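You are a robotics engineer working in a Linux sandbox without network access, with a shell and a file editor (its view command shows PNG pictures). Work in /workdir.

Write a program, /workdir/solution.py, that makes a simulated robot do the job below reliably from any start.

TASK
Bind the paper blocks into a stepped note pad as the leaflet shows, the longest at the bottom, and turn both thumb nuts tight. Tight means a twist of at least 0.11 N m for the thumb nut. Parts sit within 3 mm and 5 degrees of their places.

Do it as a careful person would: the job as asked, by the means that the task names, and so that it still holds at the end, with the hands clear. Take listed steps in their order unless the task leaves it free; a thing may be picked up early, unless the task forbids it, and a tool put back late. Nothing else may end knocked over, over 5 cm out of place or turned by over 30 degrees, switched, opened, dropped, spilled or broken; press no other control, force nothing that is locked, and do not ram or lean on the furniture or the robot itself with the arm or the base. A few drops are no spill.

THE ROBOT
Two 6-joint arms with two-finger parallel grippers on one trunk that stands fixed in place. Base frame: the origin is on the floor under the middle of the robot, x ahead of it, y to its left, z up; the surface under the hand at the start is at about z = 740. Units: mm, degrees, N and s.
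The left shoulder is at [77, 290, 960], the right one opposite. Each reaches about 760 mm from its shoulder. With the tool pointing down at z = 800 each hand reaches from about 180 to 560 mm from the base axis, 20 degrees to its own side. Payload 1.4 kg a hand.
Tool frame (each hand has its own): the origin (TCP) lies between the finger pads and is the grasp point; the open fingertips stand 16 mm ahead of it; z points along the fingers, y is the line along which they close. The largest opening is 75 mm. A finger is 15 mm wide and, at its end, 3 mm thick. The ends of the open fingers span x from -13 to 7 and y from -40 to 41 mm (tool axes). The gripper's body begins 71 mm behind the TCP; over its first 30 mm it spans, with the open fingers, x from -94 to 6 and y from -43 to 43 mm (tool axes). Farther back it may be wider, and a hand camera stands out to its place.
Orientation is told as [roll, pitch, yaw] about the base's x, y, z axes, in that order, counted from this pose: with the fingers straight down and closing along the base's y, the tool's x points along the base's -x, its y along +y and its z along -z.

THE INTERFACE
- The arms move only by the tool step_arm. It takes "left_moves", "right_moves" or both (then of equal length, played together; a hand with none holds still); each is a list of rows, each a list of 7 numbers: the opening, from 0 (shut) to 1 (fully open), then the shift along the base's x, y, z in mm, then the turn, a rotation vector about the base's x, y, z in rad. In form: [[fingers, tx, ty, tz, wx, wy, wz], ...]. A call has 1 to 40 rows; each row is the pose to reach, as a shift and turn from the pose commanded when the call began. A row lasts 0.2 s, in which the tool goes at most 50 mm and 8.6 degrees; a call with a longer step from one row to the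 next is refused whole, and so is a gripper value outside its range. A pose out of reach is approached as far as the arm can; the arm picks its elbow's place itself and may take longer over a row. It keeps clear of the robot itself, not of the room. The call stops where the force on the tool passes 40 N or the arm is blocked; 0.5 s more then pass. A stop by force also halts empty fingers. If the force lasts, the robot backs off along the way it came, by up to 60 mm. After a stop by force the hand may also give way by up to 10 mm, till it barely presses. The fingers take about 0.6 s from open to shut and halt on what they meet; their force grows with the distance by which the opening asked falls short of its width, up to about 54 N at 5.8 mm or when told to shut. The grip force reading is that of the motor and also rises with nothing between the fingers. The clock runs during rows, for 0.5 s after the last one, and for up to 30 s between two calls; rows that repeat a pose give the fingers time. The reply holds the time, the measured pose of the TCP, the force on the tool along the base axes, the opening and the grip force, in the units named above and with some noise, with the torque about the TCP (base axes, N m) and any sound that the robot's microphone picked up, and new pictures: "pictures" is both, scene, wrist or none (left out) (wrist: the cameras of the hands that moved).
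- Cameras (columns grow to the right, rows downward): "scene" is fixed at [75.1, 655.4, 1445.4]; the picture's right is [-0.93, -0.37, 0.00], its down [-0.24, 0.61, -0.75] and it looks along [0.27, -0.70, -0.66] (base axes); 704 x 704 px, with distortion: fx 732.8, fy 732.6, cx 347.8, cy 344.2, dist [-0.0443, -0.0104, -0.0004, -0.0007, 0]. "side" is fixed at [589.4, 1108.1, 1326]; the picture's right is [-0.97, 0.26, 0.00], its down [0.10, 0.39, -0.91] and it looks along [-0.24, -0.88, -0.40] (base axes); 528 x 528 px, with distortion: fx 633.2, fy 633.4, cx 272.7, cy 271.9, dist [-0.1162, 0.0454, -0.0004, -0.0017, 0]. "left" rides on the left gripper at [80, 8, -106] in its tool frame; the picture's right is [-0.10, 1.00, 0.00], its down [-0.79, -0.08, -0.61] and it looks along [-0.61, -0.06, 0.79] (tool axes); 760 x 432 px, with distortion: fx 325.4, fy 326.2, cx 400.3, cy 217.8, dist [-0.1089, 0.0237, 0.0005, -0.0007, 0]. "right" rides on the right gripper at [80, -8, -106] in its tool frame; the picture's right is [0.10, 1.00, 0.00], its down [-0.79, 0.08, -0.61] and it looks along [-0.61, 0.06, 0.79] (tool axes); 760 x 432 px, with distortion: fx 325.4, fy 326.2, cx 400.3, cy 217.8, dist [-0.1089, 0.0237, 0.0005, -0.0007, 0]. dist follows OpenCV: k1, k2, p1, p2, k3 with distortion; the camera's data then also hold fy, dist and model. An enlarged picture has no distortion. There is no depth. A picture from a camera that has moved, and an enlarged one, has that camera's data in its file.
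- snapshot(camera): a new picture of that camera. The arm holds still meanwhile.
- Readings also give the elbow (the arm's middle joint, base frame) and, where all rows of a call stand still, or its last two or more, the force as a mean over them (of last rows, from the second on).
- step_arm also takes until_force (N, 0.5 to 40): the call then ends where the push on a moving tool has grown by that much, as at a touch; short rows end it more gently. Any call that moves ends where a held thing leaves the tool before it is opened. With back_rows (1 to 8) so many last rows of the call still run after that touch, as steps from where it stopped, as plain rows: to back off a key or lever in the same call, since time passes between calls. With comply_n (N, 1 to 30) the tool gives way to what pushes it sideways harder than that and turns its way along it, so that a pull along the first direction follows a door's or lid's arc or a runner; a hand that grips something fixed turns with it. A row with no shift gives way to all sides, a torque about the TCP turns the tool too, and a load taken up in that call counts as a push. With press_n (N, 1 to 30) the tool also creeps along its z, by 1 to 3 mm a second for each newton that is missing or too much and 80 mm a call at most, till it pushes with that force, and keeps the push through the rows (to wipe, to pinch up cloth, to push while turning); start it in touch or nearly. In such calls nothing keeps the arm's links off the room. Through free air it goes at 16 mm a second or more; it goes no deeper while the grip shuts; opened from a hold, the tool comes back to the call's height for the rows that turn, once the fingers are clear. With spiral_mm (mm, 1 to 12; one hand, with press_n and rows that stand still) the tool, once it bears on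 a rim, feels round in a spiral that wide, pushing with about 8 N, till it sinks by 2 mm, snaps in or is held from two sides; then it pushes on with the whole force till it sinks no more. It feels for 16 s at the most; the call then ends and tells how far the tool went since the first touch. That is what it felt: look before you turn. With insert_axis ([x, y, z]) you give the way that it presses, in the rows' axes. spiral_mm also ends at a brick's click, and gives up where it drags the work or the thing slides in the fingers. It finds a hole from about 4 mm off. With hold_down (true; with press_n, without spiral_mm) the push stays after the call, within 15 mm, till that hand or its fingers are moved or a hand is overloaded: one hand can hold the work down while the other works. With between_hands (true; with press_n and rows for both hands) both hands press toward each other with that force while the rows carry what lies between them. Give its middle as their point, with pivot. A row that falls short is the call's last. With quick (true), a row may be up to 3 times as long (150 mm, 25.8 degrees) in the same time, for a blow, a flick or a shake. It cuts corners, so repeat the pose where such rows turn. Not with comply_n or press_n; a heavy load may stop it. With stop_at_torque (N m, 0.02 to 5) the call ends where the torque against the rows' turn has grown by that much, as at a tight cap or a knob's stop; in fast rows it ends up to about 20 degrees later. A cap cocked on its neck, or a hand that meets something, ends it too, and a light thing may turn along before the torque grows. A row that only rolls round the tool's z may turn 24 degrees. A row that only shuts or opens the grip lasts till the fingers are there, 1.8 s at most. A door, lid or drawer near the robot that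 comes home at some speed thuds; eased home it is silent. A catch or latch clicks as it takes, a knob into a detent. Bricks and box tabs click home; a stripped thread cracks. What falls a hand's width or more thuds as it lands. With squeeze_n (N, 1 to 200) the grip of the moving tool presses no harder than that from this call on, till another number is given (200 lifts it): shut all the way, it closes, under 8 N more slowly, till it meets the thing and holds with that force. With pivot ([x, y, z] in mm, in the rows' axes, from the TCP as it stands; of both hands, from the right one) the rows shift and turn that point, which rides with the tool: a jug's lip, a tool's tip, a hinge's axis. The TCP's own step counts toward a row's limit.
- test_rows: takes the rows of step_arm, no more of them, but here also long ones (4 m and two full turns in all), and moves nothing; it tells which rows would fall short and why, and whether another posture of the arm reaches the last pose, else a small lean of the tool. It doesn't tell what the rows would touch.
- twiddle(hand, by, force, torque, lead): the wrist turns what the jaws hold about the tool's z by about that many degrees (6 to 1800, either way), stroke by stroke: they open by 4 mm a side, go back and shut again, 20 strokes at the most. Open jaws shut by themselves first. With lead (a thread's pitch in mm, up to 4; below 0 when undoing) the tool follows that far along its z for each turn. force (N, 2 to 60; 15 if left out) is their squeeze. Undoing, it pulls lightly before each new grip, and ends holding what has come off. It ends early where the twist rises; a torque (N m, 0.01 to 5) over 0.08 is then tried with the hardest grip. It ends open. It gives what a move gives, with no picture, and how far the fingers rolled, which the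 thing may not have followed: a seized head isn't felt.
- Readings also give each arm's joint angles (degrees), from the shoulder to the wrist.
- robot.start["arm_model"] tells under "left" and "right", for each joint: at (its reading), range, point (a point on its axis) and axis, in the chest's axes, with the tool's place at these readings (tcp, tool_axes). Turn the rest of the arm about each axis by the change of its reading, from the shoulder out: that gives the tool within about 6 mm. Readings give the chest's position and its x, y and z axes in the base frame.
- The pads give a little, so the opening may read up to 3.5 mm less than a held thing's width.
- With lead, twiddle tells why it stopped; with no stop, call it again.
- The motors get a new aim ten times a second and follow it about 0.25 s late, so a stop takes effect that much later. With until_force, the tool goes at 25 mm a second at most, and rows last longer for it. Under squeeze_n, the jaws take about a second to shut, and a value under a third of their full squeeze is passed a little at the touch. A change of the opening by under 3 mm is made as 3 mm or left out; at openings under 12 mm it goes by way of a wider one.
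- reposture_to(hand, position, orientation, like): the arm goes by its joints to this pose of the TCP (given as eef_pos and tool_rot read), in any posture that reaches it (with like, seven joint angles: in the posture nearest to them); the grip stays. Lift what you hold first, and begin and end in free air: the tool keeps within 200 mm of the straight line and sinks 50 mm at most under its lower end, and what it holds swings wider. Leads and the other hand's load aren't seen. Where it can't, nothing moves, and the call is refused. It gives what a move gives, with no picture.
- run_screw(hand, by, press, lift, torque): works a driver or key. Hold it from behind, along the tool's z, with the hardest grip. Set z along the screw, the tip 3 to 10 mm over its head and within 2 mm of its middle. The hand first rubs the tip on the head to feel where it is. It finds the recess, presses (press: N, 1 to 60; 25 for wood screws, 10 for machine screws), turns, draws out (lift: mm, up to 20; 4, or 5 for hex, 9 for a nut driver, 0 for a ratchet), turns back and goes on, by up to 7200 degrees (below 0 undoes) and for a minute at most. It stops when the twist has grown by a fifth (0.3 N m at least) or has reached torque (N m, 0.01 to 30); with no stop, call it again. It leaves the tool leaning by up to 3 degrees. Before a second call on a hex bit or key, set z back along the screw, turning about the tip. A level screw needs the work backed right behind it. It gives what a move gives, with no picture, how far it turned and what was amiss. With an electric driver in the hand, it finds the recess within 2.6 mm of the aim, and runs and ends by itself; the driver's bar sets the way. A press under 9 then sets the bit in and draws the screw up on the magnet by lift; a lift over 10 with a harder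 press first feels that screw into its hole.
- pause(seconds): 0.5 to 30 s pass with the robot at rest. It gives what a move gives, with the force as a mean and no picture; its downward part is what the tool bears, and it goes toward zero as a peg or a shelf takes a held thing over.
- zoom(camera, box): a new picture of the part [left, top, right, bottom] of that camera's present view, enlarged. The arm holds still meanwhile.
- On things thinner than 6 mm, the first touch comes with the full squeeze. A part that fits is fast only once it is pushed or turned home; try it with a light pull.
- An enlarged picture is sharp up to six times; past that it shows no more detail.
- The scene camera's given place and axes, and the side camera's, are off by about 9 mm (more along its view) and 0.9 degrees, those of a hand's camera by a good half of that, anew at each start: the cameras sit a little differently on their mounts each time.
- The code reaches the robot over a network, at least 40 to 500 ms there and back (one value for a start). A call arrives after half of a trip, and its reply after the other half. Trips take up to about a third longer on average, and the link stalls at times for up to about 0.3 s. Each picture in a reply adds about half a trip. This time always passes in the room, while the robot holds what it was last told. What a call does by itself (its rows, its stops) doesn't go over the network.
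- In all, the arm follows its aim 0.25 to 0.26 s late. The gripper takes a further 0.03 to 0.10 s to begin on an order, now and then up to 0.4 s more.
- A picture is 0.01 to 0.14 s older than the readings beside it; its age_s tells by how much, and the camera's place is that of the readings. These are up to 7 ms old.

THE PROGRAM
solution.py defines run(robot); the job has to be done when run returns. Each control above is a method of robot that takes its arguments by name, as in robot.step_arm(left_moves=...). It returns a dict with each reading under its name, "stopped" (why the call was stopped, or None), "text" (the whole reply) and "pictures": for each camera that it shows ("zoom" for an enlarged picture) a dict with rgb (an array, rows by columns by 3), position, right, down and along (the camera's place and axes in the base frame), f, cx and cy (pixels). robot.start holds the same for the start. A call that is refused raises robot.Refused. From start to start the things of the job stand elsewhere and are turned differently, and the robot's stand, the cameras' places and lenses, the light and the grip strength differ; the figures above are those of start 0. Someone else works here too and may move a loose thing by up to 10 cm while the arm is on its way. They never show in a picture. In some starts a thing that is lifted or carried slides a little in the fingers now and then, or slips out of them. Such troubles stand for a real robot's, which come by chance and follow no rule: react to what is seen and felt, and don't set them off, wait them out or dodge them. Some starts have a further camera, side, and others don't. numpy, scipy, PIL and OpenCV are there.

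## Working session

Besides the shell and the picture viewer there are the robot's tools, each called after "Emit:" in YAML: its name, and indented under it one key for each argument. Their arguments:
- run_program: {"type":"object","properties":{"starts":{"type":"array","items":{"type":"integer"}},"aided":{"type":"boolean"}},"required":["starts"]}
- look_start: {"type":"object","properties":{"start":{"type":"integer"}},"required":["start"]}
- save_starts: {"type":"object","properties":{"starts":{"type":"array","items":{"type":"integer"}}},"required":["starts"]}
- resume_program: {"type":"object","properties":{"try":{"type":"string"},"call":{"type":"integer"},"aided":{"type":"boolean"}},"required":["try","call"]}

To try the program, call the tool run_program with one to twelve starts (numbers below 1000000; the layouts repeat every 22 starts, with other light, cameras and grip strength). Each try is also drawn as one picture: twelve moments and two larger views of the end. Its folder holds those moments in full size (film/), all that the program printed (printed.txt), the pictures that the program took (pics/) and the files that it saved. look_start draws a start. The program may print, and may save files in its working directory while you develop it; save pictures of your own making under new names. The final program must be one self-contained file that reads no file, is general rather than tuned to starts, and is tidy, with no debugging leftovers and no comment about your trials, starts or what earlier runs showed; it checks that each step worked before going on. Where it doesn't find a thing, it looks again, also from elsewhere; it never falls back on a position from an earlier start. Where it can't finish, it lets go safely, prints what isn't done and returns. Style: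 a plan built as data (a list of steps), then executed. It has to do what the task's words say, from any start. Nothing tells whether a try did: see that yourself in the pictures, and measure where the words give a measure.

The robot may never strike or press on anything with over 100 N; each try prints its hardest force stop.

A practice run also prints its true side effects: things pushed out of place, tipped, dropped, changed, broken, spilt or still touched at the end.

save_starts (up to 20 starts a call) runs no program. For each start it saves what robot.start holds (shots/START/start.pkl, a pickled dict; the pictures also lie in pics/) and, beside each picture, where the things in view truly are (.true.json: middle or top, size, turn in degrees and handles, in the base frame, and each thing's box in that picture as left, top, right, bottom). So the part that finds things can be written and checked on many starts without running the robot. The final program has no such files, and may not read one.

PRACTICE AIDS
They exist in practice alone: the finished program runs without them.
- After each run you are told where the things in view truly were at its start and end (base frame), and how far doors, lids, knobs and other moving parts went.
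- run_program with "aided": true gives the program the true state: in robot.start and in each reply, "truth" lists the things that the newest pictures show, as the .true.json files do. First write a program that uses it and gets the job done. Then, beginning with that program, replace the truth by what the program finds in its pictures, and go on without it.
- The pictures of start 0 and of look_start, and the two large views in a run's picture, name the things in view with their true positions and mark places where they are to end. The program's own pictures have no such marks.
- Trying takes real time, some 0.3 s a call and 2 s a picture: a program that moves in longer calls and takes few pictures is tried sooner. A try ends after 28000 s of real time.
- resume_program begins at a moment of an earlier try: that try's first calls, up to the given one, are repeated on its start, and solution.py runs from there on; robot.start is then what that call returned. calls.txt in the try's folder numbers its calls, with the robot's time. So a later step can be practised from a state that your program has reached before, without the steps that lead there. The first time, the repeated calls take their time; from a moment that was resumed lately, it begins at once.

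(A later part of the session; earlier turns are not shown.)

Emit:
run_program:
  starts: [0,1,2,4,5,7,8,12,13,14,18,21]
  aided: true

```text
start 0: the program ran to its end; ended at 1723 s after 776 calls; force stops 0; side effects: none; picture: runs/038_start0/film.png
truly, at the start (base frame, mm): purple paper block middle [472.0, 113.0, 755.0], turned -89.0 degrees; blue paper block middle [476.0, -175.0, 755.0], turned -91.0 degrees; teal paper block middle [480.0, -95.0, 755.0], turned -89.0 degrees; green paper block middle [471.0, 194.0, 755.0], turned -90.0 degrees; yellow paper block middle [491.0, -255.0, 755.0], turned -88.0 degrees; orange paper block middle [335.0, 115.0, 755.0], turned -91.0 degrees; red paper block middle [339.0, -176.0, 755.0], turned -89.0 degrees; pink paper block middle [500.0, 278.0, 755.0], turned -91.0 degrees; front cover middle [347.0, 196.0, 755.0], turned -89.0 degrees; binding bar middle [281.0, 36.0, 742.0], turned -114.0 degrees; thumb nut middle [345.0, 34.0, 747.0], turned -123.0 degrees; thumb nut middle [289.0, -27.0, 747.0], turned -112.0 degrees; back board middle [443.0, 10.0, 763.0], turned -90.0 degrees; leaflet middle [641.0, 10.0, 873.0], turned -90.0 degrees; green tape roll middle [405.0, 400.0, 747.0], turned -90.0 degrees; red tape roll middle [502.0, 400.0, 747.0], turned -90.0 degrees
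truly, at the end (base frame, mm): purple paper block middle [446.0, 9.0, 749.0], turned -89.0 degrees; blue paper block middle [450.0, 9.0, 752.0], turned -89.0 degrees; teal paper block middle [454.0, 9.0, 755.0], turned -88.0 degrees; green paper block middle [457.0, 10.0, 758.0], turned -89.0 degrees; yellow paper block middle [461.0, 10.0, 761.0], turned -89.0 degrees; orange paper block middle [466.0, 10.0, 764.0], turned -89.0 degrees; red paper block middle [470.0, 10.0, 767.0], turned -89.0 degrees; pink paper block middle [474.0, 10.0, 770.0], turned -90.0 degrees; front cover middle [478.0, 11.0, 773.0], turned -90.0 degrees; binding bar middle [502.0, 11.0, 776.0], turned 90.0 degrees; thumb nut middle [501.0, 31.0, 786.0], turned 146.0 degrees; thumb nut middle [502.0, -9.0, 786.0], turned 169.0 degrees; green tape roll middle [405.0, 400.0, 747.0], turned -90.0 degrees; blue tape roll middle [340.0, 475.0, 747.0], turned -90.0 degrees; wooden core middle [429.0, 472.0, 761.0], turned -90.0 degrees; yellow tape roll middle [345.0, 565.0, 747.0], turned -90.0 degrees
could not screw the right thumb nut down: the thumb nut is not on its post
could not tighten the right thumb nut: stopped in row 15 (right hand): the held thing left the tool; the commanded pose is now the measured one
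could not tighten the right thumb nut: stopped in row 16 (right hand): the held thing left the tool; the commanded pose is now the measured one
done

start 1: the program ran to its end; ended at 1380 s after 722 calls; force stops 0; side effects: none; picture: runs/038_start1/film.png
truly, at the start (base frame, mm): purple paper block middle [522.0, 113.0, 755.0], turned -89.0 degrees; blue paper block middle [526.0, -175.0, 755.0], turned -91.0 degrees; teal paper block middle [530.0, -95.0, 755.0], turned -89.0 degrees; green paper block middle [534.0, 196.0, 755.0], turned -91.0 degrees; yellow paper block middle [538.0, -259.0, 755.0], turned -89.0 degrees; orange paper block middle [385.0, 115.0, 755.0], turned -91.0 degrees; red paper block middle [389.0, -176.0, 755.0], turned -89.0 degrees; pink paper block middle [551.0, 287.0, 755.0], turned -91.0 degrees; front cover middle [397.0, 196.0, 755.0], turned -89.0 degrees; binding bar middle [361.0, -16.0, 742.0], turned -143.0 degrees; thumb nut middle [315.0, 48.0, 747.0], turned -88.0 degrees; thumb nut middle [301.0, -56.0, 747.0], turned -61.0 degrees; green tape roll middle [455.0, 400.0, 747.0], turned -90.0 degrees; back board middle [493.0, 10.0, 763.0], turned -90.0 degrees; blue tape roll middle [390.0, 475.0, 747.0], turned -90.0 degrees; red tape roll middle [552.0, 400.0, 747.0], turned -90.0 degrees
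truly, at the end (base frame, mm): purple paper block middle [496.0, 9.0, 749.0], turned -89.0 degrees; blue paper block middle [500.0, 8.0, 752.0], turned -88.0 degrees; teal paper block middle [504.0, 9.0, 755.0], turned -88.0 degrees; green paper block middle [509.0, 11.0, 758.0], turned -90.0 degrees; yellow paper block middle [512.0, 11.0, 761.0], turned -90.0 degrees; orange paper block middle [516.0, 11.0, 764.0], turned -90.0 degrees; red paper block middle [521.0, 11.0, 767.0], turned -90.0 degrees; pink paper block middle [524.0, 12.0, 770.0], turned -90.0 degrees; front cover middle [529.0, 11.0, 773.0], turned -90.0 degrees; binding bar middle [553.0, 11.0, 776.0], turned 89.0 degrees; thumb nut middle [552.0, 31.0, 786.0], turned -44.0 degrees; thumb nut middle [553.0, -9.0, 786.0], turned -117.0 degrees; back board middle [493.0, 10.0, 763.0], turned -89.0 degrees; leaflet middle [691.0, 10.0, 873.0], turned -90.0 degrees; blue tape roll middle [390.0, 475.0, 747.0], turned -90.0 degrees; green tape roll middle [455.0, 400.0, 747.0], turned -90.0 degrees
could not put the binding bar on the posts: the binding bar does not go onto the posts
could not tighten the right thumb nut: stopped in row 16 (right hand): the held thing left the tool; the commanded pose is now the measured one
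could not tighten the right thumb nut: stopped in row 12 (right hand): the held thing left the tool; the commanded pose is now the measured one
could not tighten the right thumb nut: stopped in row 11 (right hand): the held thing left the tool; the commanded pose is now the measured one
could not tighten the right thumb nut: the thumb nut is not on its post
not done: tighten the right thumb nut; tighten the left thumb nut; tighten the right thumb nut; take the hands clear

start 2: the program ran to its end; ended at 1519 s after 816 calls; force stops 0; side effects: none; picture: runs/038_start2/film.png
truly, at the start (base frame, mm): purple paper block middle [522.0, 63.0, 755.0], turned -89.0 degrees; blue paper block middle [526.0, -225.0, 755.0], turned -91.0 degrees; teal paper block middle [530.0, -145.0, 755.0], turned -89.0 degrees; green paper block middle [534.0, 146.0, 755.0], turned -91.0 degrees; yellow paper block middle [538.0, -309.0, 755.0], turned -89.0 degrees; orange paper block middle [385.0, 65.0, 755.0], turned -91.0 degrees; red paper block middle [389.0, -226.0, 755.0], turned -89.0 degrees; pink paper block middle [552.0, 235.0, 755.0], turned -92.0 degrees; front cover middle [397.0, 146.0, 755.0], turned -89.0 degrees; binding bar middle [340.0, -136.0, 750.0], turned -25.0 degrees; thumb nut middle [381.0, -38.0, 747.0], turned -160.0 degrees; thumb nut middle [337.0, -37.0, 747.0], turned 76.0 degrees; back board middle [493.0, -40.0, 763.0], turned -90.0 degrees; green tape roll middle [455.0, 350.0, 747.0], turned -90.0 degrees; blue tape roll middle [390.0, 425.0, 747.0], turned -90.0 degrees; red tape roll middle [552.0, 350.0, 747.0], turned -90.0 degrees
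truly, at the end (base frame, mm): purple paper block middle [495.0, -39.0, 749.0], turned -89.0 degrees; blue paper block middle [499.0, -40.0, 752.0], turned -89.0 degrees; teal paper block middle [503.0, -40.0, 755.0], turned -89.0 degrees; green paper block middle [507.0, -39.0, 758.0], turned -89.0 degrees; yellow paper block middle [511.0, -39.0, 761.0], turned -89.0 degrees; orange paper block middle [515.0, -39.0, 764.0], turned -89.0 degrees; red paper block middle [519.0, -39.0, 767.0], turned -89.0 degrees; pink paper block middle [523.0, -39.0, 770.0], turned -89.0 degrees; front cover middle [527.0, -39.0, 773.0], turned -90.0 degrees; binding bar middle [551.0, -38.0, 776.0], turned -90.0 degrees; thumb nut middle [552.0, -59.0, 786.0], turned 168.0 degrees; thumb nut middle [551.0, -19.0, 786.0], turned 66.0 degrees; blue tape roll middle [390.0, 425.0, 747.0], turned -90.0 degrees; green tape roll middle [455.0, 350.0, 747.0], turned -90.0 degrees; wooden core middle [479.0, 422.0, 761.0], turned -90.0 degrees; yellow tape roll middle [395.0, 515.0, 747.0], turned -90.0 degrees
could not put the teal paper block on the posts: the teal paper block does not lie flat on the stack
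could not put the binding bar on the posts: the binding bar does not lie flat on the stack
could not screw the right thumb nut down: the thumb nut is not on its post
could not tighten the right thumb nut: stopped in row 15 (right hand): the held thing left the tool; the commanded pose is now the measured one
could not tighten the right thumb nut: stopped in row 15 (right hand): the held thing left the tool; the commanded pose is now the measured one
done

start 4: the program ran to its end; ended at 186 s after 96 calls; force stops 0; side effects: none; picture: runs/038_start4/film.png
truly, at the start (base frame, mm): purple paper block middle [572.0, 163.0, 755.0], turned -89.0 degrees; blue paper block middle [573.0, -128.0, 755.0], turned -96.0 degrees; teal paper block middle [580.0, -45.0, 755.0], turned -89.0 degrees; green paper block middle [584.0, 246.0, 755.0], turned -91.0 degrees; yellow paper block middle [588.0, -209.0, 755.0], turned -89.0 degrees; orange paper block middle [435.0, 165.0, 755.0], turned -91.0 degrees; red paper block middle [440.0, -139.0, 755.0], turned -92.0 degrees; pink paper block middle [600.0, 328.0, 755.0], turned -91.0 degrees; front cover middle [447.0, 301.0, 755.0], turned -87.0 degrees; binding bar middle [424.0, 107.0, 750.0], turned 107.0 degrees; thumb nut middle [391.0, 23.0, 747.0], turned -63.0 degrees; thumb nut middle [362.0, 70.0, 747.0], turned 60.0 degrees; back board middle [543.0, 60.0, 763.0], turned -90.0 degrees; green tape roll middle [505.0, 450.0, 747.0], turned -90.0 degrees
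truly, at the end (base frame, mm): purple paper block middle [546.0, 60.0, 749.0], turned -90.0 degrees; blue paper block middle [549.0, 60.0, 752.0], turned -90.0 degrees; teal paper block middle [580.0, -45.0, 755.0], turned -89.0 degrees; green paper block middle [584.0, 246.0, 755.0], turned -91.0 degrees; yellow paper block middle [588.0, -209.0, 755.0], turned -89.0 degrees; orange paper block middle [435.0, 165.0, 755.0], turned -91.0 degrees; red paper block middle [440.0, -139.0, 755.0], turned -92.0 degrees; pink paper block middle [600.0, 328.0, 755.0], turned -91.0 degrees; front cover middle [447.0, 301.0, 755.0], turned -87.0 degrees; binding bar middle [424.0, 107.0, 750.0], turned 107.0 degrees; thumb nut middle [391.0, 23.0, 747.0], turned -63.0 degrees; thumb nut middle [362.0, 70.0, 747.0], turned 60.0 degrees; blue tape roll middle [440.0, 525.0, 747.0], turned -90.0 degrees; green tape roll middle [505.0, 450.0, 747.0], turned -90.0 degrees; wooden core middle [529.0, 522.0, 761.0], turned -90.0 degrees; yellow tape roll middle [445.0, 615.0, 747.0], turned -90.0 degrees
could not put the teal paper block on the posts: the left hand cannot reach there
could not put the teal paper block on the posts: the left hand cannot reach there
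could not put the teal paper block on the posts: the left hand cannot reach there
could not put the teal paper block on the posts: the left hand cannot reach there
not done: put the teal paper block on the posts; put the green paper block on the posts; put the yellow paper block on the posts; put the orange paper block on the posts; put the red paper block on the posts; put the pink paper block on the posts; put the front cover on the posts; put the binding bar on the posts; screw the left thumb nut down; screw the right thumb nut down; tighten the right thumb nut; tighten the left thumb nut; tighten the right thumb nut; take the hands clear

start 5: the program ran to its end; ended at 1385 s after 785 calls; force stops 0; side effects: none; picture: runs/038_start5/film.png
truly, at the start (base frame, mm): purple paper block middle [572.0, 163.0, 755.0], turned -89.0 degrees; blue paper block middle [571.0, -124.0, 755.0], turned -93.0 degrees; teal paper block middle [580.0, -45.0, 755.0], turned -89.0 degrees; green paper block middle [570.0, 250.0, 755.0], turned -90.0 degrees; yellow paper block middle [588.0, -209.0, 755.0], turned -89.0 degrees; orange paper block middle [434.0, 169.0, 755.0], turned -90.0 degrees; red paper block middle [439.0, -126.0, 755.0], turned -89.0 degrees; pink paper block middle [600.0, 328.0, 755.0], turned -91.0 degrees; front cover middle [447.0, 246.0, 755.0], turned -89.0 degrees; binding bar middle [395.0, 12.0, 742.0], turned -147.0 degrees; thumb nut middle [395.0, 70.0, 747.0], turned 33.0 degrees; thumb nut middle [361.0, 114.0, 747.0], turned -17.0 degrees; back board middle [543.0, 60.0, 763.0], turned -90.0 degrees; green tape roll middle [505.0, 450.0, 747.0], turned -90.0 degrees; blue tape roll middle [440.0, 525.0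, 747.0], turned -90.0 degrees; red tape roll middle [602.0, 450.0, 747.0], turned -90.0 degrees
truly, at the end (base frame, mm): purple paper block middle [546.0, 60.0, 749.0], turned -89.0 degrees; blue paper block middle [550.0, 59.0, 752.0], turned -88.0 degrees; teal paper block middle [554.0, 59.0, 755.0], turned -88.0 degrees; green paper block middle [558.0, 61.0, 758.0], turned -89.0 degrees; yellow paper block middle [562.0, 61.0, 761.0], turned -89.0 degrees; orange paper block middle [566.0, 61.0, 764.0], turned -90.0 degrees; red paper block middle [570.0, 61.0, 767.0], turned -90.0 degrees; pink paper block middle [574.0, 61.0, 770.0], turned -90.0 degrees; front cover middle [578.0, 62.0, 773.0], turned -90.0 degrees; binding bar middle [602.0, 62.0, 776.0], turned -91.0 degrees; thumb nut middle [601.0, 81.0, 786.0], turned -37.0 degrees; thumb nut middle [602.0, 41.0, 786.0], turned -94.0 degrees; blue tape roll middle [440.0, 525.0, 747.0], turned -90.0 degrees; green tape roll middle [505.0, 450.0, 747.0], turned -90.0 degrees; wooden core middle [529.0, 522.0, 761.0], turned -90.0 degrees; yellow tape roll middle [445.0, 615.0, 747.0], turned -90.0 degrees
could not tighten the right thumb nut: the thumb nut is not on its post
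done

start 7: the program ran to its end; ended at 1258 s after 709 calls; force stops 0; side effects: none; picture: runs/038_start7/film.png
truly, at the start (base frame, mm): purple paper block middle [522.0, 163.0, 755.0], turned -89.0 degrees; blue paper block middle [526.0, -125.0, 755.0], turned -91.0 degrees; teal paper block middle [530.0, -45.0, 755.0], turned -89.0 degrees; green paper block middle [534.0, 246.0, 755.0], turned -91.0 degrees; yellow paper block middle [538.0, -209.0, 755.0], turned -89.0 degrees; orange paper block middle [385.0, 165.0, 755.0], turned -91.0 degrees; red paper block middle [389.0, -126.0, 755.0], turned -89.0 degrees; pink paper block middle [550.0, 328.0, 755.0], turned -91.0 degrees; front cover middle [397.0, 246.0, 755.0], turned -89.0 degrees; binding bar middle [439.0, -166.0, 752.0], turned -120.0 degrees; thumb nut middle [364.0, 37.0, 747.0], turned -18.0 degrees; thumb nut middle [363.0, 77.0, 747.0], turned -178.0 degrees; back board middle [493.0, 60.0, 763.0], turned -90.0 degrees; leaflet middle [691.0, 73.0, 873.0], turned -90.0 degrees; green tape roll middle [455.0, 450.0, 747.0], turned -90.0 degrees
truly, at the end (base frame, mm): purple paper block middle [495.0, 60.0, 749.0], turned -89.0 degrees; blue paper block middle [499.0, 60.0, 752.0], turned -89.0 degrees; teal paper block middle [504.0, 61.0, 755.0], turned -89.0 degrees; green paper block middle [508.0, 61.0, 758.0], turned -90.0 degrees; yellow paper block middle [511.0, 61.0, 761.0], turned -90.0 degrees; orange paper block middle [516.0, 61.0, 764.0], turned -90.0 degrees; red paper block middle [519.0, 62.0, 767.0], turned -90.0 degrees; pink paper block middle [524.0, 62.0, 770.0], turned -90.0 degrees; front cover middle [528.0, 62.0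, 773.0], turned -90.0 degrees; binding bar middle [552.0, 62.0, 776.0], turned -91.0 degrees; thumb nut middle [551.0, 81.0, 786.0], turned -95.0 degrees; thumb nut middle [552.0, 41.0, 786.0], turned 95.0 degrees; green tape roll middle [455.0, 450.0, 747.0], turned -90.0 degrees; blue tape roll middle [390.0, 525.0, 747.0], turned -90.0 degrees; wooden core middle [479.0, 522.0, 761.0], turned -90.0 degrees; red tape roll middle [552.0, 450.0, 747.0], turned -90.0 degrees
could not tighten the right thumb nut: stopped in row 13 (left hand): the held thing left the tool; the commanded pose is now the measured one
done

start 8: the program ran to its end; ended at 558 s after 291 calls; force stops 0; side effects: none; picture: runs/038_start8/film.png
truly, at the start (base frame, mm): purple paper block middle [520.0, 166.0, 755.0], turned -87.0 degrees; blue paper block middle [526.0, -125.0, 755.0], turned -91.0 degrees; teal paper block middle [530.0, -45.0, 755.0], turned -89.0 degrees; green paper block middle [534.0, 246.0, 755.0], turned -91.0 degrees; yellow paper block middle [543.0, -207.0, 755.0], turned -85.0 degrees; orange paper block middle [385.0, 165.0, 755.0], turned -91.0 degrees; red paper block middle [389.0, -126.0, 755.0], turned -89.0 degrees; pink paper block middle [550.0, 328.0, 755.0], turned -91.0 degrees; front cover middle [396.0, 257.0, 755.0], turned -88.0 degrees; binding bar middle [386.0, -196.0, 746.0], turned -98.0 degrees; thumb nut middle [310.0, 39.0, 747.0], turned -78.0 degrees; thumb nut middle [372.0, 98.0, 747.0], turned -163.0 degrees; back board middle [493.0, 60.0, 763.0], turned -90.0 degrees; green tape roll middle [455.0, 450.0, 747.0], turned -90.0 degrees; leaflet middle [691.0, 60.0, 873.0], turned -90.0 degrees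; red tape roll middle [552.0, 450.0, 747.0], turned -90.0 degrees
truly, at the end (base frame, mm): purple paper block middle [495.0, 60.0, 749.0], turned -91.0 degrees; blue paper block middle [499.0, 60.0, 752.0], turned -90.0 degrees; teal paper block middle [503.0, 59.0, 755.0], turned -90.0 degrees; green paper block middle [507.0, 60.0, 758.0], turned -90.0 degrees; yellow paper block middle [511.0, 58.0, 761.0], turned -89.0 degrees; orange paper block middle [515.0, 60.0, 764.0], turned -90.0 degrees; red paper block middle [519.0, 59.0, 767.0], turned -89.0 degrees; pink paper block middle [523.0, 60.0, 770.0], turned -91.0 degrees; front cover middle [527.0, 60.0, 773.0], turned -91.0 degrees; binding bar middle [386.0, -196.0, 746.0], turned -98.0 degrees; thumb nut middle [310.0, 39.0, 747.0], turned -78.0 degrees; thumb nut middle [372.0, 98.0, 747.0], turned -163.0 degrees; green tape roll middle [455.0, 450.0, 747.0], turned -90.0 degrees; blue tape roll middle [390.0, 525.0, 747.0], turned -90.0 degrees; wooden core middle [479.0, 522.0, 761.0], turned -90.0 degrees; red tape roll middle [552.0, 450.0, 747.0], turned -90.0 degrees
could not put the binding bar on the posts: the left hand cannot reach there
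could not put the binding bar on the posts: the left hand cannot reach there
could not put the binding bar on the posts: the left hand cannot reach there
could not put the binding bar on the posts: the left hand cannot reach there
not done: put the binding bar on the posts; screw the left thumb nut down; screw the right thumb nut down; tighten the right thumb nut; tighten the left thumb nut; tighten the right thumb nut; take the hands clear

start 12: the program ran to its end; ended at 1391 s after 723 calls; force stops 0; side effects: none; picture: runs/038_start12/film.png
truly, at the start (base frame, mm): purple paper block middle [522.0, 113.0, 755.0], turned -89.0 degrees; blue paper block middle [526.0, -175.0, 755.0], turned -91.0 degrees; teal paper block middle [530.0, -95.0, 755.0], turned -89.0 degrees; green paper block middle [534.0, 196.0, 755.0], turned -91.0 degrees; yellow paper block middle [538.0, -259.0, 755.0], turned -89.0 degrees; orange paper block middle [385.0, 115.0, 755.0], turned -91.0 degrees; red paper block middle [390.0, -170.0, 755.0], turned -90.0 degrees; pink paper block middle [551.0, 273.0, 755.0], turned -91.0 degrees; front cover middle [397.0, 196.0, 755.0], turned -89.0 degrees; binding bar middle [493.0, -72.0, 759.0], turned 117.0 degrees; thumb nut middle [328.0, -38.0, 747.0], turned -79.0 degrees; thumb nut middle [379.0, -28.0, 747.0], turned 140.0 degrees; back board middle [493.0, 10.0, 763.0], turned -90.0 degrees; green tape roll middle [455.0, 400.0, 747.0], turned -90.0 degrees; leaflet middle [691.0, 10.0, 873.0], turned -90.0 degrees; blue tape roll middle [390.0, 475.0, 747.0], turned -90.0 degrees
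truly, at the end (base frame, mm): purple paper block middle [496.0, 11.0, 749.0], turned -90.0 degrees; blue paper block middle [500.0, 9.0, 752.0], turned -89.0 degrees; teal paper block middle [504.0, 10.0, 755.0], turned -89.0 degrees; green paper block middle [508.0, 10.0, 758.0], turned -89.0 degrees; yellow paper block middle [512.0, 11.0, 761.0], turned -90.0 degrees; orange paper block middle [516.0, 10.0, 764.0], turned -89.0 degrees; red paper block middle [520.0, 10.0, 767.0], turned -90.0 degrees; pink paper block middle [524.0, 10.0, 770.0], turned -90.0 degrees; front cover middle [528.0, 10.0, 773.0], turned -90.0 degrees; binding bar middle [552.0, 11.0, 776.0], turned 92.0 degrees; thumb nut middle [551.0, 31.0, 786.0], turned -164.0 degrees; thumb nut middle [552.0, -9.0, 786.0], turned 112.0 degrees; blue tape roll middle [390.0, 475.0, 747.0], turned -90.0 degrees; green tape roll middle [455.0, 400.0, 747.0], turned -90.0 degrees; wooden core middle [479.0, 472.0, 761.0], turned -90.0 degrees; red tape roll middle [552.0, 400.0, 747.0], turned -90.0 degrees
could not tighten the right thumb nut: stopped in row 18 (right hand): the held thing left the tool; the commanded pose is now the measured one
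done

start 13: the program ran to its end; ended at 835 s after 529 calls; force stops 0; side effects: none; picture: runs/038_start13/film.png
truly, at the start (base frame, mm): purple paper block middle [522.0, 63.0, 755.0], turned -89.0 degrees; blue paper block middle [526.0, -225.0, 755.0], turned -91.0 degrees; teal paper block middle [530.0, -145.0, 755.0], turned -89.0 degrees; green paper block middle [521.0, 148.0, 755.0], turned -88.0 degrees; yellow paper block middle [537.0, -307.0, 755.0], turned -94.0 degrees; orange paper block middle [385.0, 65.0, 755.0], turned -91.0 degrees; red paper block middle [389.0, -226.0, 755.0], turned -89.0 degrees; pink paper block middle [550.0, 228.0, 755.0], turned -91.0 degrees; front cover middle [397.0, 146.0, 755.0], turned -89.0 degrees; binding bar middle [349.0, -85.0, 742.0], turned -175.0 degrees; thumb nut middle [305.0, -2.0, 747.0], turned -126.0 degrees; thumb nut middle [372.0, -37.0, 747.0], turned -72.0 degrees; back board middle [493.0, -40.0, 763.0], turned -90.0 degrees; green tape roll middle [455.0, 350.0, 747.0], turned -90.0 degrees; blue tape roll middle [390.0, 425.0, 747.0], turned -90.0 degrees; red tape roll middle [552.0, 350.0, 747.0], turned -90.0 degrees
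truly, at the end (base frame, mm): purple paper block middle [492.0, 11.0, 761.0], turned -48.0 degrees; blue paper block middle [495.0, 14.0, 765.0], turned -48.0 degrees; teal paper block middle [497.0, 17.0, 768.0], turned -48.0 degrees; green paper block middle [499.0, 20.0, 771.0], turned -49.0 degrees; yellow paper block middle [503.0, 22.0, 774.0], turned -48.0 degrees; orange paper block middle [505.0, 24.0, 778.0], turned -48.0 degrees; red paper block middle [507.0, 27.0, 781.0], turned -48.0 degrees; pink paper block middle [510.0, 30.0, 784.0], turned -48.0 degrees; front cover middle [513.0, 32.0, 787.0], turned -48.0 degrees; binding bar middle [530.0, 48.0, 793.0], turned 132.0 degrees; thumb nut middle [305.0, -2.0, 747.0], turned -126.0 degrees; thumb nut middle [515.0, 64.0, 806.0], turned -35.0 degrees; back board middle [488.0, 10.0, 775.0], turned -48.0 degrees; leaflet middle [691.0, -40.0, 873.0], turned -90.0 degrees; green tape roll middle [455.0, 350.0, 747.0], turned -90.0 degrees; red tape roll middle [552.0, 350.0, 747.0], turned -90.0 degrees
could not put the yellow paper block on the posts: the yellow paper block does not lie flat on the stack
could not put the front cover on the posts: the front cover is not made out between the fingers
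could not put the binding bar on the posts: the binding bar is not made out between the fingers
could not screw the left thumb nut down: the thumb nut is not on its post
could not screw the left thumb nut down: the thumb nut is not made out between the fingers
could not screw the left thumb nut down: there is no way to take the thumb nut

start 14: the program ran to its end; ended at 545 s after 280 calls; force stops 0; side effects: none; picture: runs/038_start14/film.png
truly, at the start (base frame, mm): purple paper block middle [517.0, 9.0, 755.0], turned -89.0 degrees; blue paper block middle [526.0, -275.0, 755.0], turned -91.0 degrees; teal paper block middle [530.0, -195.0, 755.0], turned -89.0 degrees; green paper block middle [534.0, 96.0, 755.0], turned -91.0 degrees; yellow paper block middle [538.0, -359.0, 755.0], turned -89.0 degrees; orange paper block middle [370.0, 18.0, 755.0], turned -92.0 degrees; red paper block middle [389.0, -276.0, 755.0], turned -89.0 degrees; pink paper block middle [550.0, 178.0, 755.0], turned -91.0 degrees; front cover middle [397.0, 96.0, 755.0], turned -89.0 degrees; binding bar middle [441.0, -354.0, 752.0], turned -60.0 degrees; thumb nut middle [352.0, -75.0, 747.0], turned -22.0 degrees; thumb nut middle [390.0, -95.0, 747.0], turned 37.0 degrees; blue tape roll middle [390.0, 375.0, 747.0], turned -90.0 degrees; yellow tape roll middle [395.0, 465.0, 747.0], turned -90.0 degrees; wooden core middle [479.0, 372.0, 761.0], turned -90.0 degrees; wooden core middle [479.0, 448.0, 761.0], turned -90.0 degrees
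truly, at the end (base frame, mm): purple paper block middle [495.0, -91.0, 749.0], turned -90.0 degrees; blue paper block middle [499.0, -91.0, 752.0], turned -90.0 degrees; teal paper block middle [503.0, -91.0, 755.0], turned -90.0 degrees; green paper block middle [507.0, -91.0, 758.0], turned -90.0 degrees; yellow paper block middle [511.0, -91.0, 761.0], turned -90.0 degrees; orange paper block middle [515.0, -90.0, 764.0], turned -90.0 degrees; red paper block middle [519.0, -91.0, 767.0], turned -90.0 degrees; pink paper block middle [524.0, -91.0, 770.0], turned -90.0 degrees; front cover middle [527.0, -90.0, 773.0], turned -90.0 degrees; binding bar middle [441.0, -354.0, 752.0], turned -60.0 degrees; thumb nut middle [352.0, -75.0, 747.0], turned -22.0 degrees; thumb nut middle [390.0, -95.0, 747.0], turned 37.0 degrees; blue tape roll middle [390.0, 375.0, 747.0], turned -90.0 degrees; yellow tape roll middle [395.0, 465.0, 747.0], turned -90.0 degrees; green tape roll middle [455.0, 300.0, 747.0], turned -90.0 degrees; wooden core middle [479.0, 372.0, 761.0], turned -90.0 degrees
could not put the binding bar on the posts: there is no way to take the binding bar
could not put the binding bar on the posts: there is no way to take the binding bar
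could not put the binding bar on the posts: there is no way to take the binding bar
could not put the binding bar on the posts: there is no way to take the binding bar
not done: put the binding bar on the posts; screw the left thumb nut down; screw the right thumb nut down; tighten the right thumb nut; tighten the left thumb nut; tighten the right thumb nut; take the hands clear

start 18: the program ran to its end; ended at 1385 s after 754 calls; force stops 0; side effects: none; picture: runs/038_start18/film.png
truly, at the start (base frame, mm): purple paper block middle [470.0, 114.0, 755.0], turned -90.0 degrees; blue paper block middle [476.0, -175.0, 755.0], turned -91.0 degrees; teal paper block middle [480.0, -95.0, 755.0], turned -89.0 degrees; green paper block middle [484.0, 196.0, 755.0], turned -91.0 degrees; yellow paper block middle [488.0, -259.0, 755.0], turned -89.0 degrees; orange paper block middle [335.0, 115.0, 755.0], turned -91.0 degrees; red paper block middle [339.0, -156.0, 755.0], turned -87.0 degrees; pink paper block middle [500.0, 278.0, 755.0], turned -91.0 degrees; front cover middle [346.0, 203.0, 755.0], turned -89.0 degrees; binding bar middle [291.0, 183.0, 745.0], turned 103.0 degrees; thumb nut middle [280.0, 9.0, 747.0], turned 52.0 degrees; thumb nut middle [267.0, -53.0, 747.0], turned 164.0 degrees; back board middle [443.0, 10.0, 763.0], turned -90.0 degrees; green tape roll middle [405.0, 400.0, 747.0], turned -90.0 degrees; red tape roll middle [502.0, 400.0, 747.0], turned -90.0 degrees; blue tape roll middle [340.0, 475.0, 747.0], turned -90.0 degrees
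truly, at the end (base frame, mm): purple paper block middle [445.0, 11.0, 749.0], turned -90.0 degrees; blue paper block middle [450.0, 10.0, 752.0], turned -90.0 degrees; teal paper block middle [453.0, 10.0, 755.0], turned -90.0 degrees; green paper block middle [457.0, 10.0, 758.0], turned -90.0 degrees; yellow paper block middle [461.0, 10.0, 761.0], turned -90.0 degrees; orange paper block middle [466.0, 10.0, 764.0], turned -90.0 degrees; red paper block middle [469.0, 10.0, 767.0], turned -90.0 degrees; pink paper block middle [474.0, 10.0, 770.0], turned -90.0 degrees; front cover middle [478.0, 11.0, 773.0], turned -90.0 degrees; binding bar middle [502.0, 11.0, 776.0], turned 89.0 degrees; thumb nut middle [501.0, 31.0, 786.0], turned 18.0 degrees; thumb nut middle [502.0, -9.0, 786.0], turned 92.0 degrees; green tape roll middle [405.0, 400.0, 747.0], turned -90.0 degrees; blue tape roll middle [340.0, 475.0, 747.0], turned -90.0 degrees; wooden core middle [429.0, 472.0, 761.0], turned -90.0 degrees; yellow tape roll middle [345.0, 565.0, 747.0], turned -90.0 degrees
could not put the binding bar on the posts: the binding bar does not go onto the posts
could not screw the right thumb nut down: the thumb nut is not on its post
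done

start 21: the program ran to its end; ended at 1332 s after 707 calls; force stops 0; side effects: none; picture: runs/038_start21/film.png
truly, at the start (base frame, mm): purple paper block middle [522.0, 113.0, 755.0], turned -89.0 degrees; blue paper block middle [526.0, -175.0, 755.0], turned -91.0 degrees; teal paper block middle [530.0, -95.0, 755.0], turned -89.0 degrees; green paper block middle [534.0, 196.0, 755.0], turned -91.0 degrees; yellow paper block middle [538.0, -259.0, 755.0], turned -89.0 degrees; orange paper block middle [385.0, 115.0, 755.0], turned -91.0 degrees; red paper block middle [389.0, -176.0, 755.0], turned -89.0 degrees; pink paper block middle [549.0, 276.0, 755.0], turned -90.0 degrees; front cover middle [397.0, 196.0, 755.0], turned -89.0 degrees; binding bar middle [349.0, -53.0, 751.0], turned -59.0 degrees; thumb nut middle [389.0, 34.0, 747.0], turned 54.0 degrees; thumb nut middle [345.0, 39.0, 747.0], turned -155.0 degrees; back board middle [493.0, 10.0, 763.0], turned -90.0 degrees; green tape roll middle [455.0, 400.0, 747.0], turned -90.0 degrees; leaflet middle [691.0, 10.0, 873.0], turned -90.0 degrees; blue tape roll middle [390.0, 475.0, 747.0], turned -90.0 degrees
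truly, at the end (base frame, mm): purple paper block middle [496.0, 11.0, 749.0], turned -89.0 degrees; blue paper block middle [499.0, 11.0, 752.0], turned -90.0 degrees; teal paper block middle [504.0, 11.0, 755.0], turned -90.0 degrees; green paper block middle [508.0, 10.0, 758.0], turned -89.0 degrees; yellow paper block middle [511.0, 10.0, 761.0], turned -90.0 degrees; orange paper block middle [515.0, 10.0, 764.0], turned -90.0 degrees; red paper block middle [520.0, 10.0, 767.0], turned -90.0 degrees; pink paper block middle [523.0, 10.0, 770.0], turned -90.0 degrees; front cover middle [527.0, 11.0, 773.0], turned -90.0 degrees; binding bar middle [551.0, 11.0, 776.0], turned 90.0 degrees; thumb nut middle [552.0, -9.0, 786.0], turned 36.0 degrees; thumb nut middle [551.0, 31.0, 786.0], turned 129.0 degrees; blue tape roll middle [390.0, 475.0, 747.0], turned -90.0 degrees; green tape roll middle [455.0, 400.0, 747.0], turned -90.0 degrees; wooden core middle [479.0, 472.0, 761.0], turned -90.0 degrees; yellow tape roll middle [395.0, 565.0, 747.0], turned -90.0 degrees
done
```

```bash
cd /workdir; ls; ls src dev; wc -l src/*.py; ls runs | tail -20; nproc
```

```text
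dev
pics
runs
shots
solution.py
src
start0
tab.py
views
dev:
__pycache__
build.py
c1.py
cal.pkl
cal1.py
cal2.py
cal3.py
cam.py
cmp.py
coarse.py
dv.py
edge.py
f1.py
fing.py
fing2.py
finger.pkl
fr.py
h.py
jig.py
k1.py
k2.py
k3.py
k4.py
k5.py
k6.py
k7.py
k8.py
k9.py
kin.py
mont.py
n1.py
n2.py
n3.py
n4.py
p1.py
par.pkl
pb.py
r1.py
rp.py
s1.py
s2.py
s3.py
s4.py
s5.py
s6.py
sol.py
t1.py
t2.py
t3.py
t4.py
v1.py

src:
a_geom.py
b_arm.py
c_view.py
d_jig.py
e_hand.py
f_parts.py
f_search.py
g_room.py
h_cell.py
i_job.py
   91 src/a_geom.py
  228 src/b_arm.py
  224 src/c_view.py
  114 src/d_jig.py
  121 src/e_hand.py
  106 src/f_parts.py
  126 src/f_search.py
  101 src/g_room.py
  138 src/h_cell.py
  323 src/i_job.py
 1572 total
033_start31
033_start32
033_start33
033_start38
034_start1
035_start1
036_start1
037_start1
038_start0
038_start1
038_start12
038_start13
038_start14
038_start18
038_start2
038_start21
038_start4
038_start5
038_start7
038_start8
2
```

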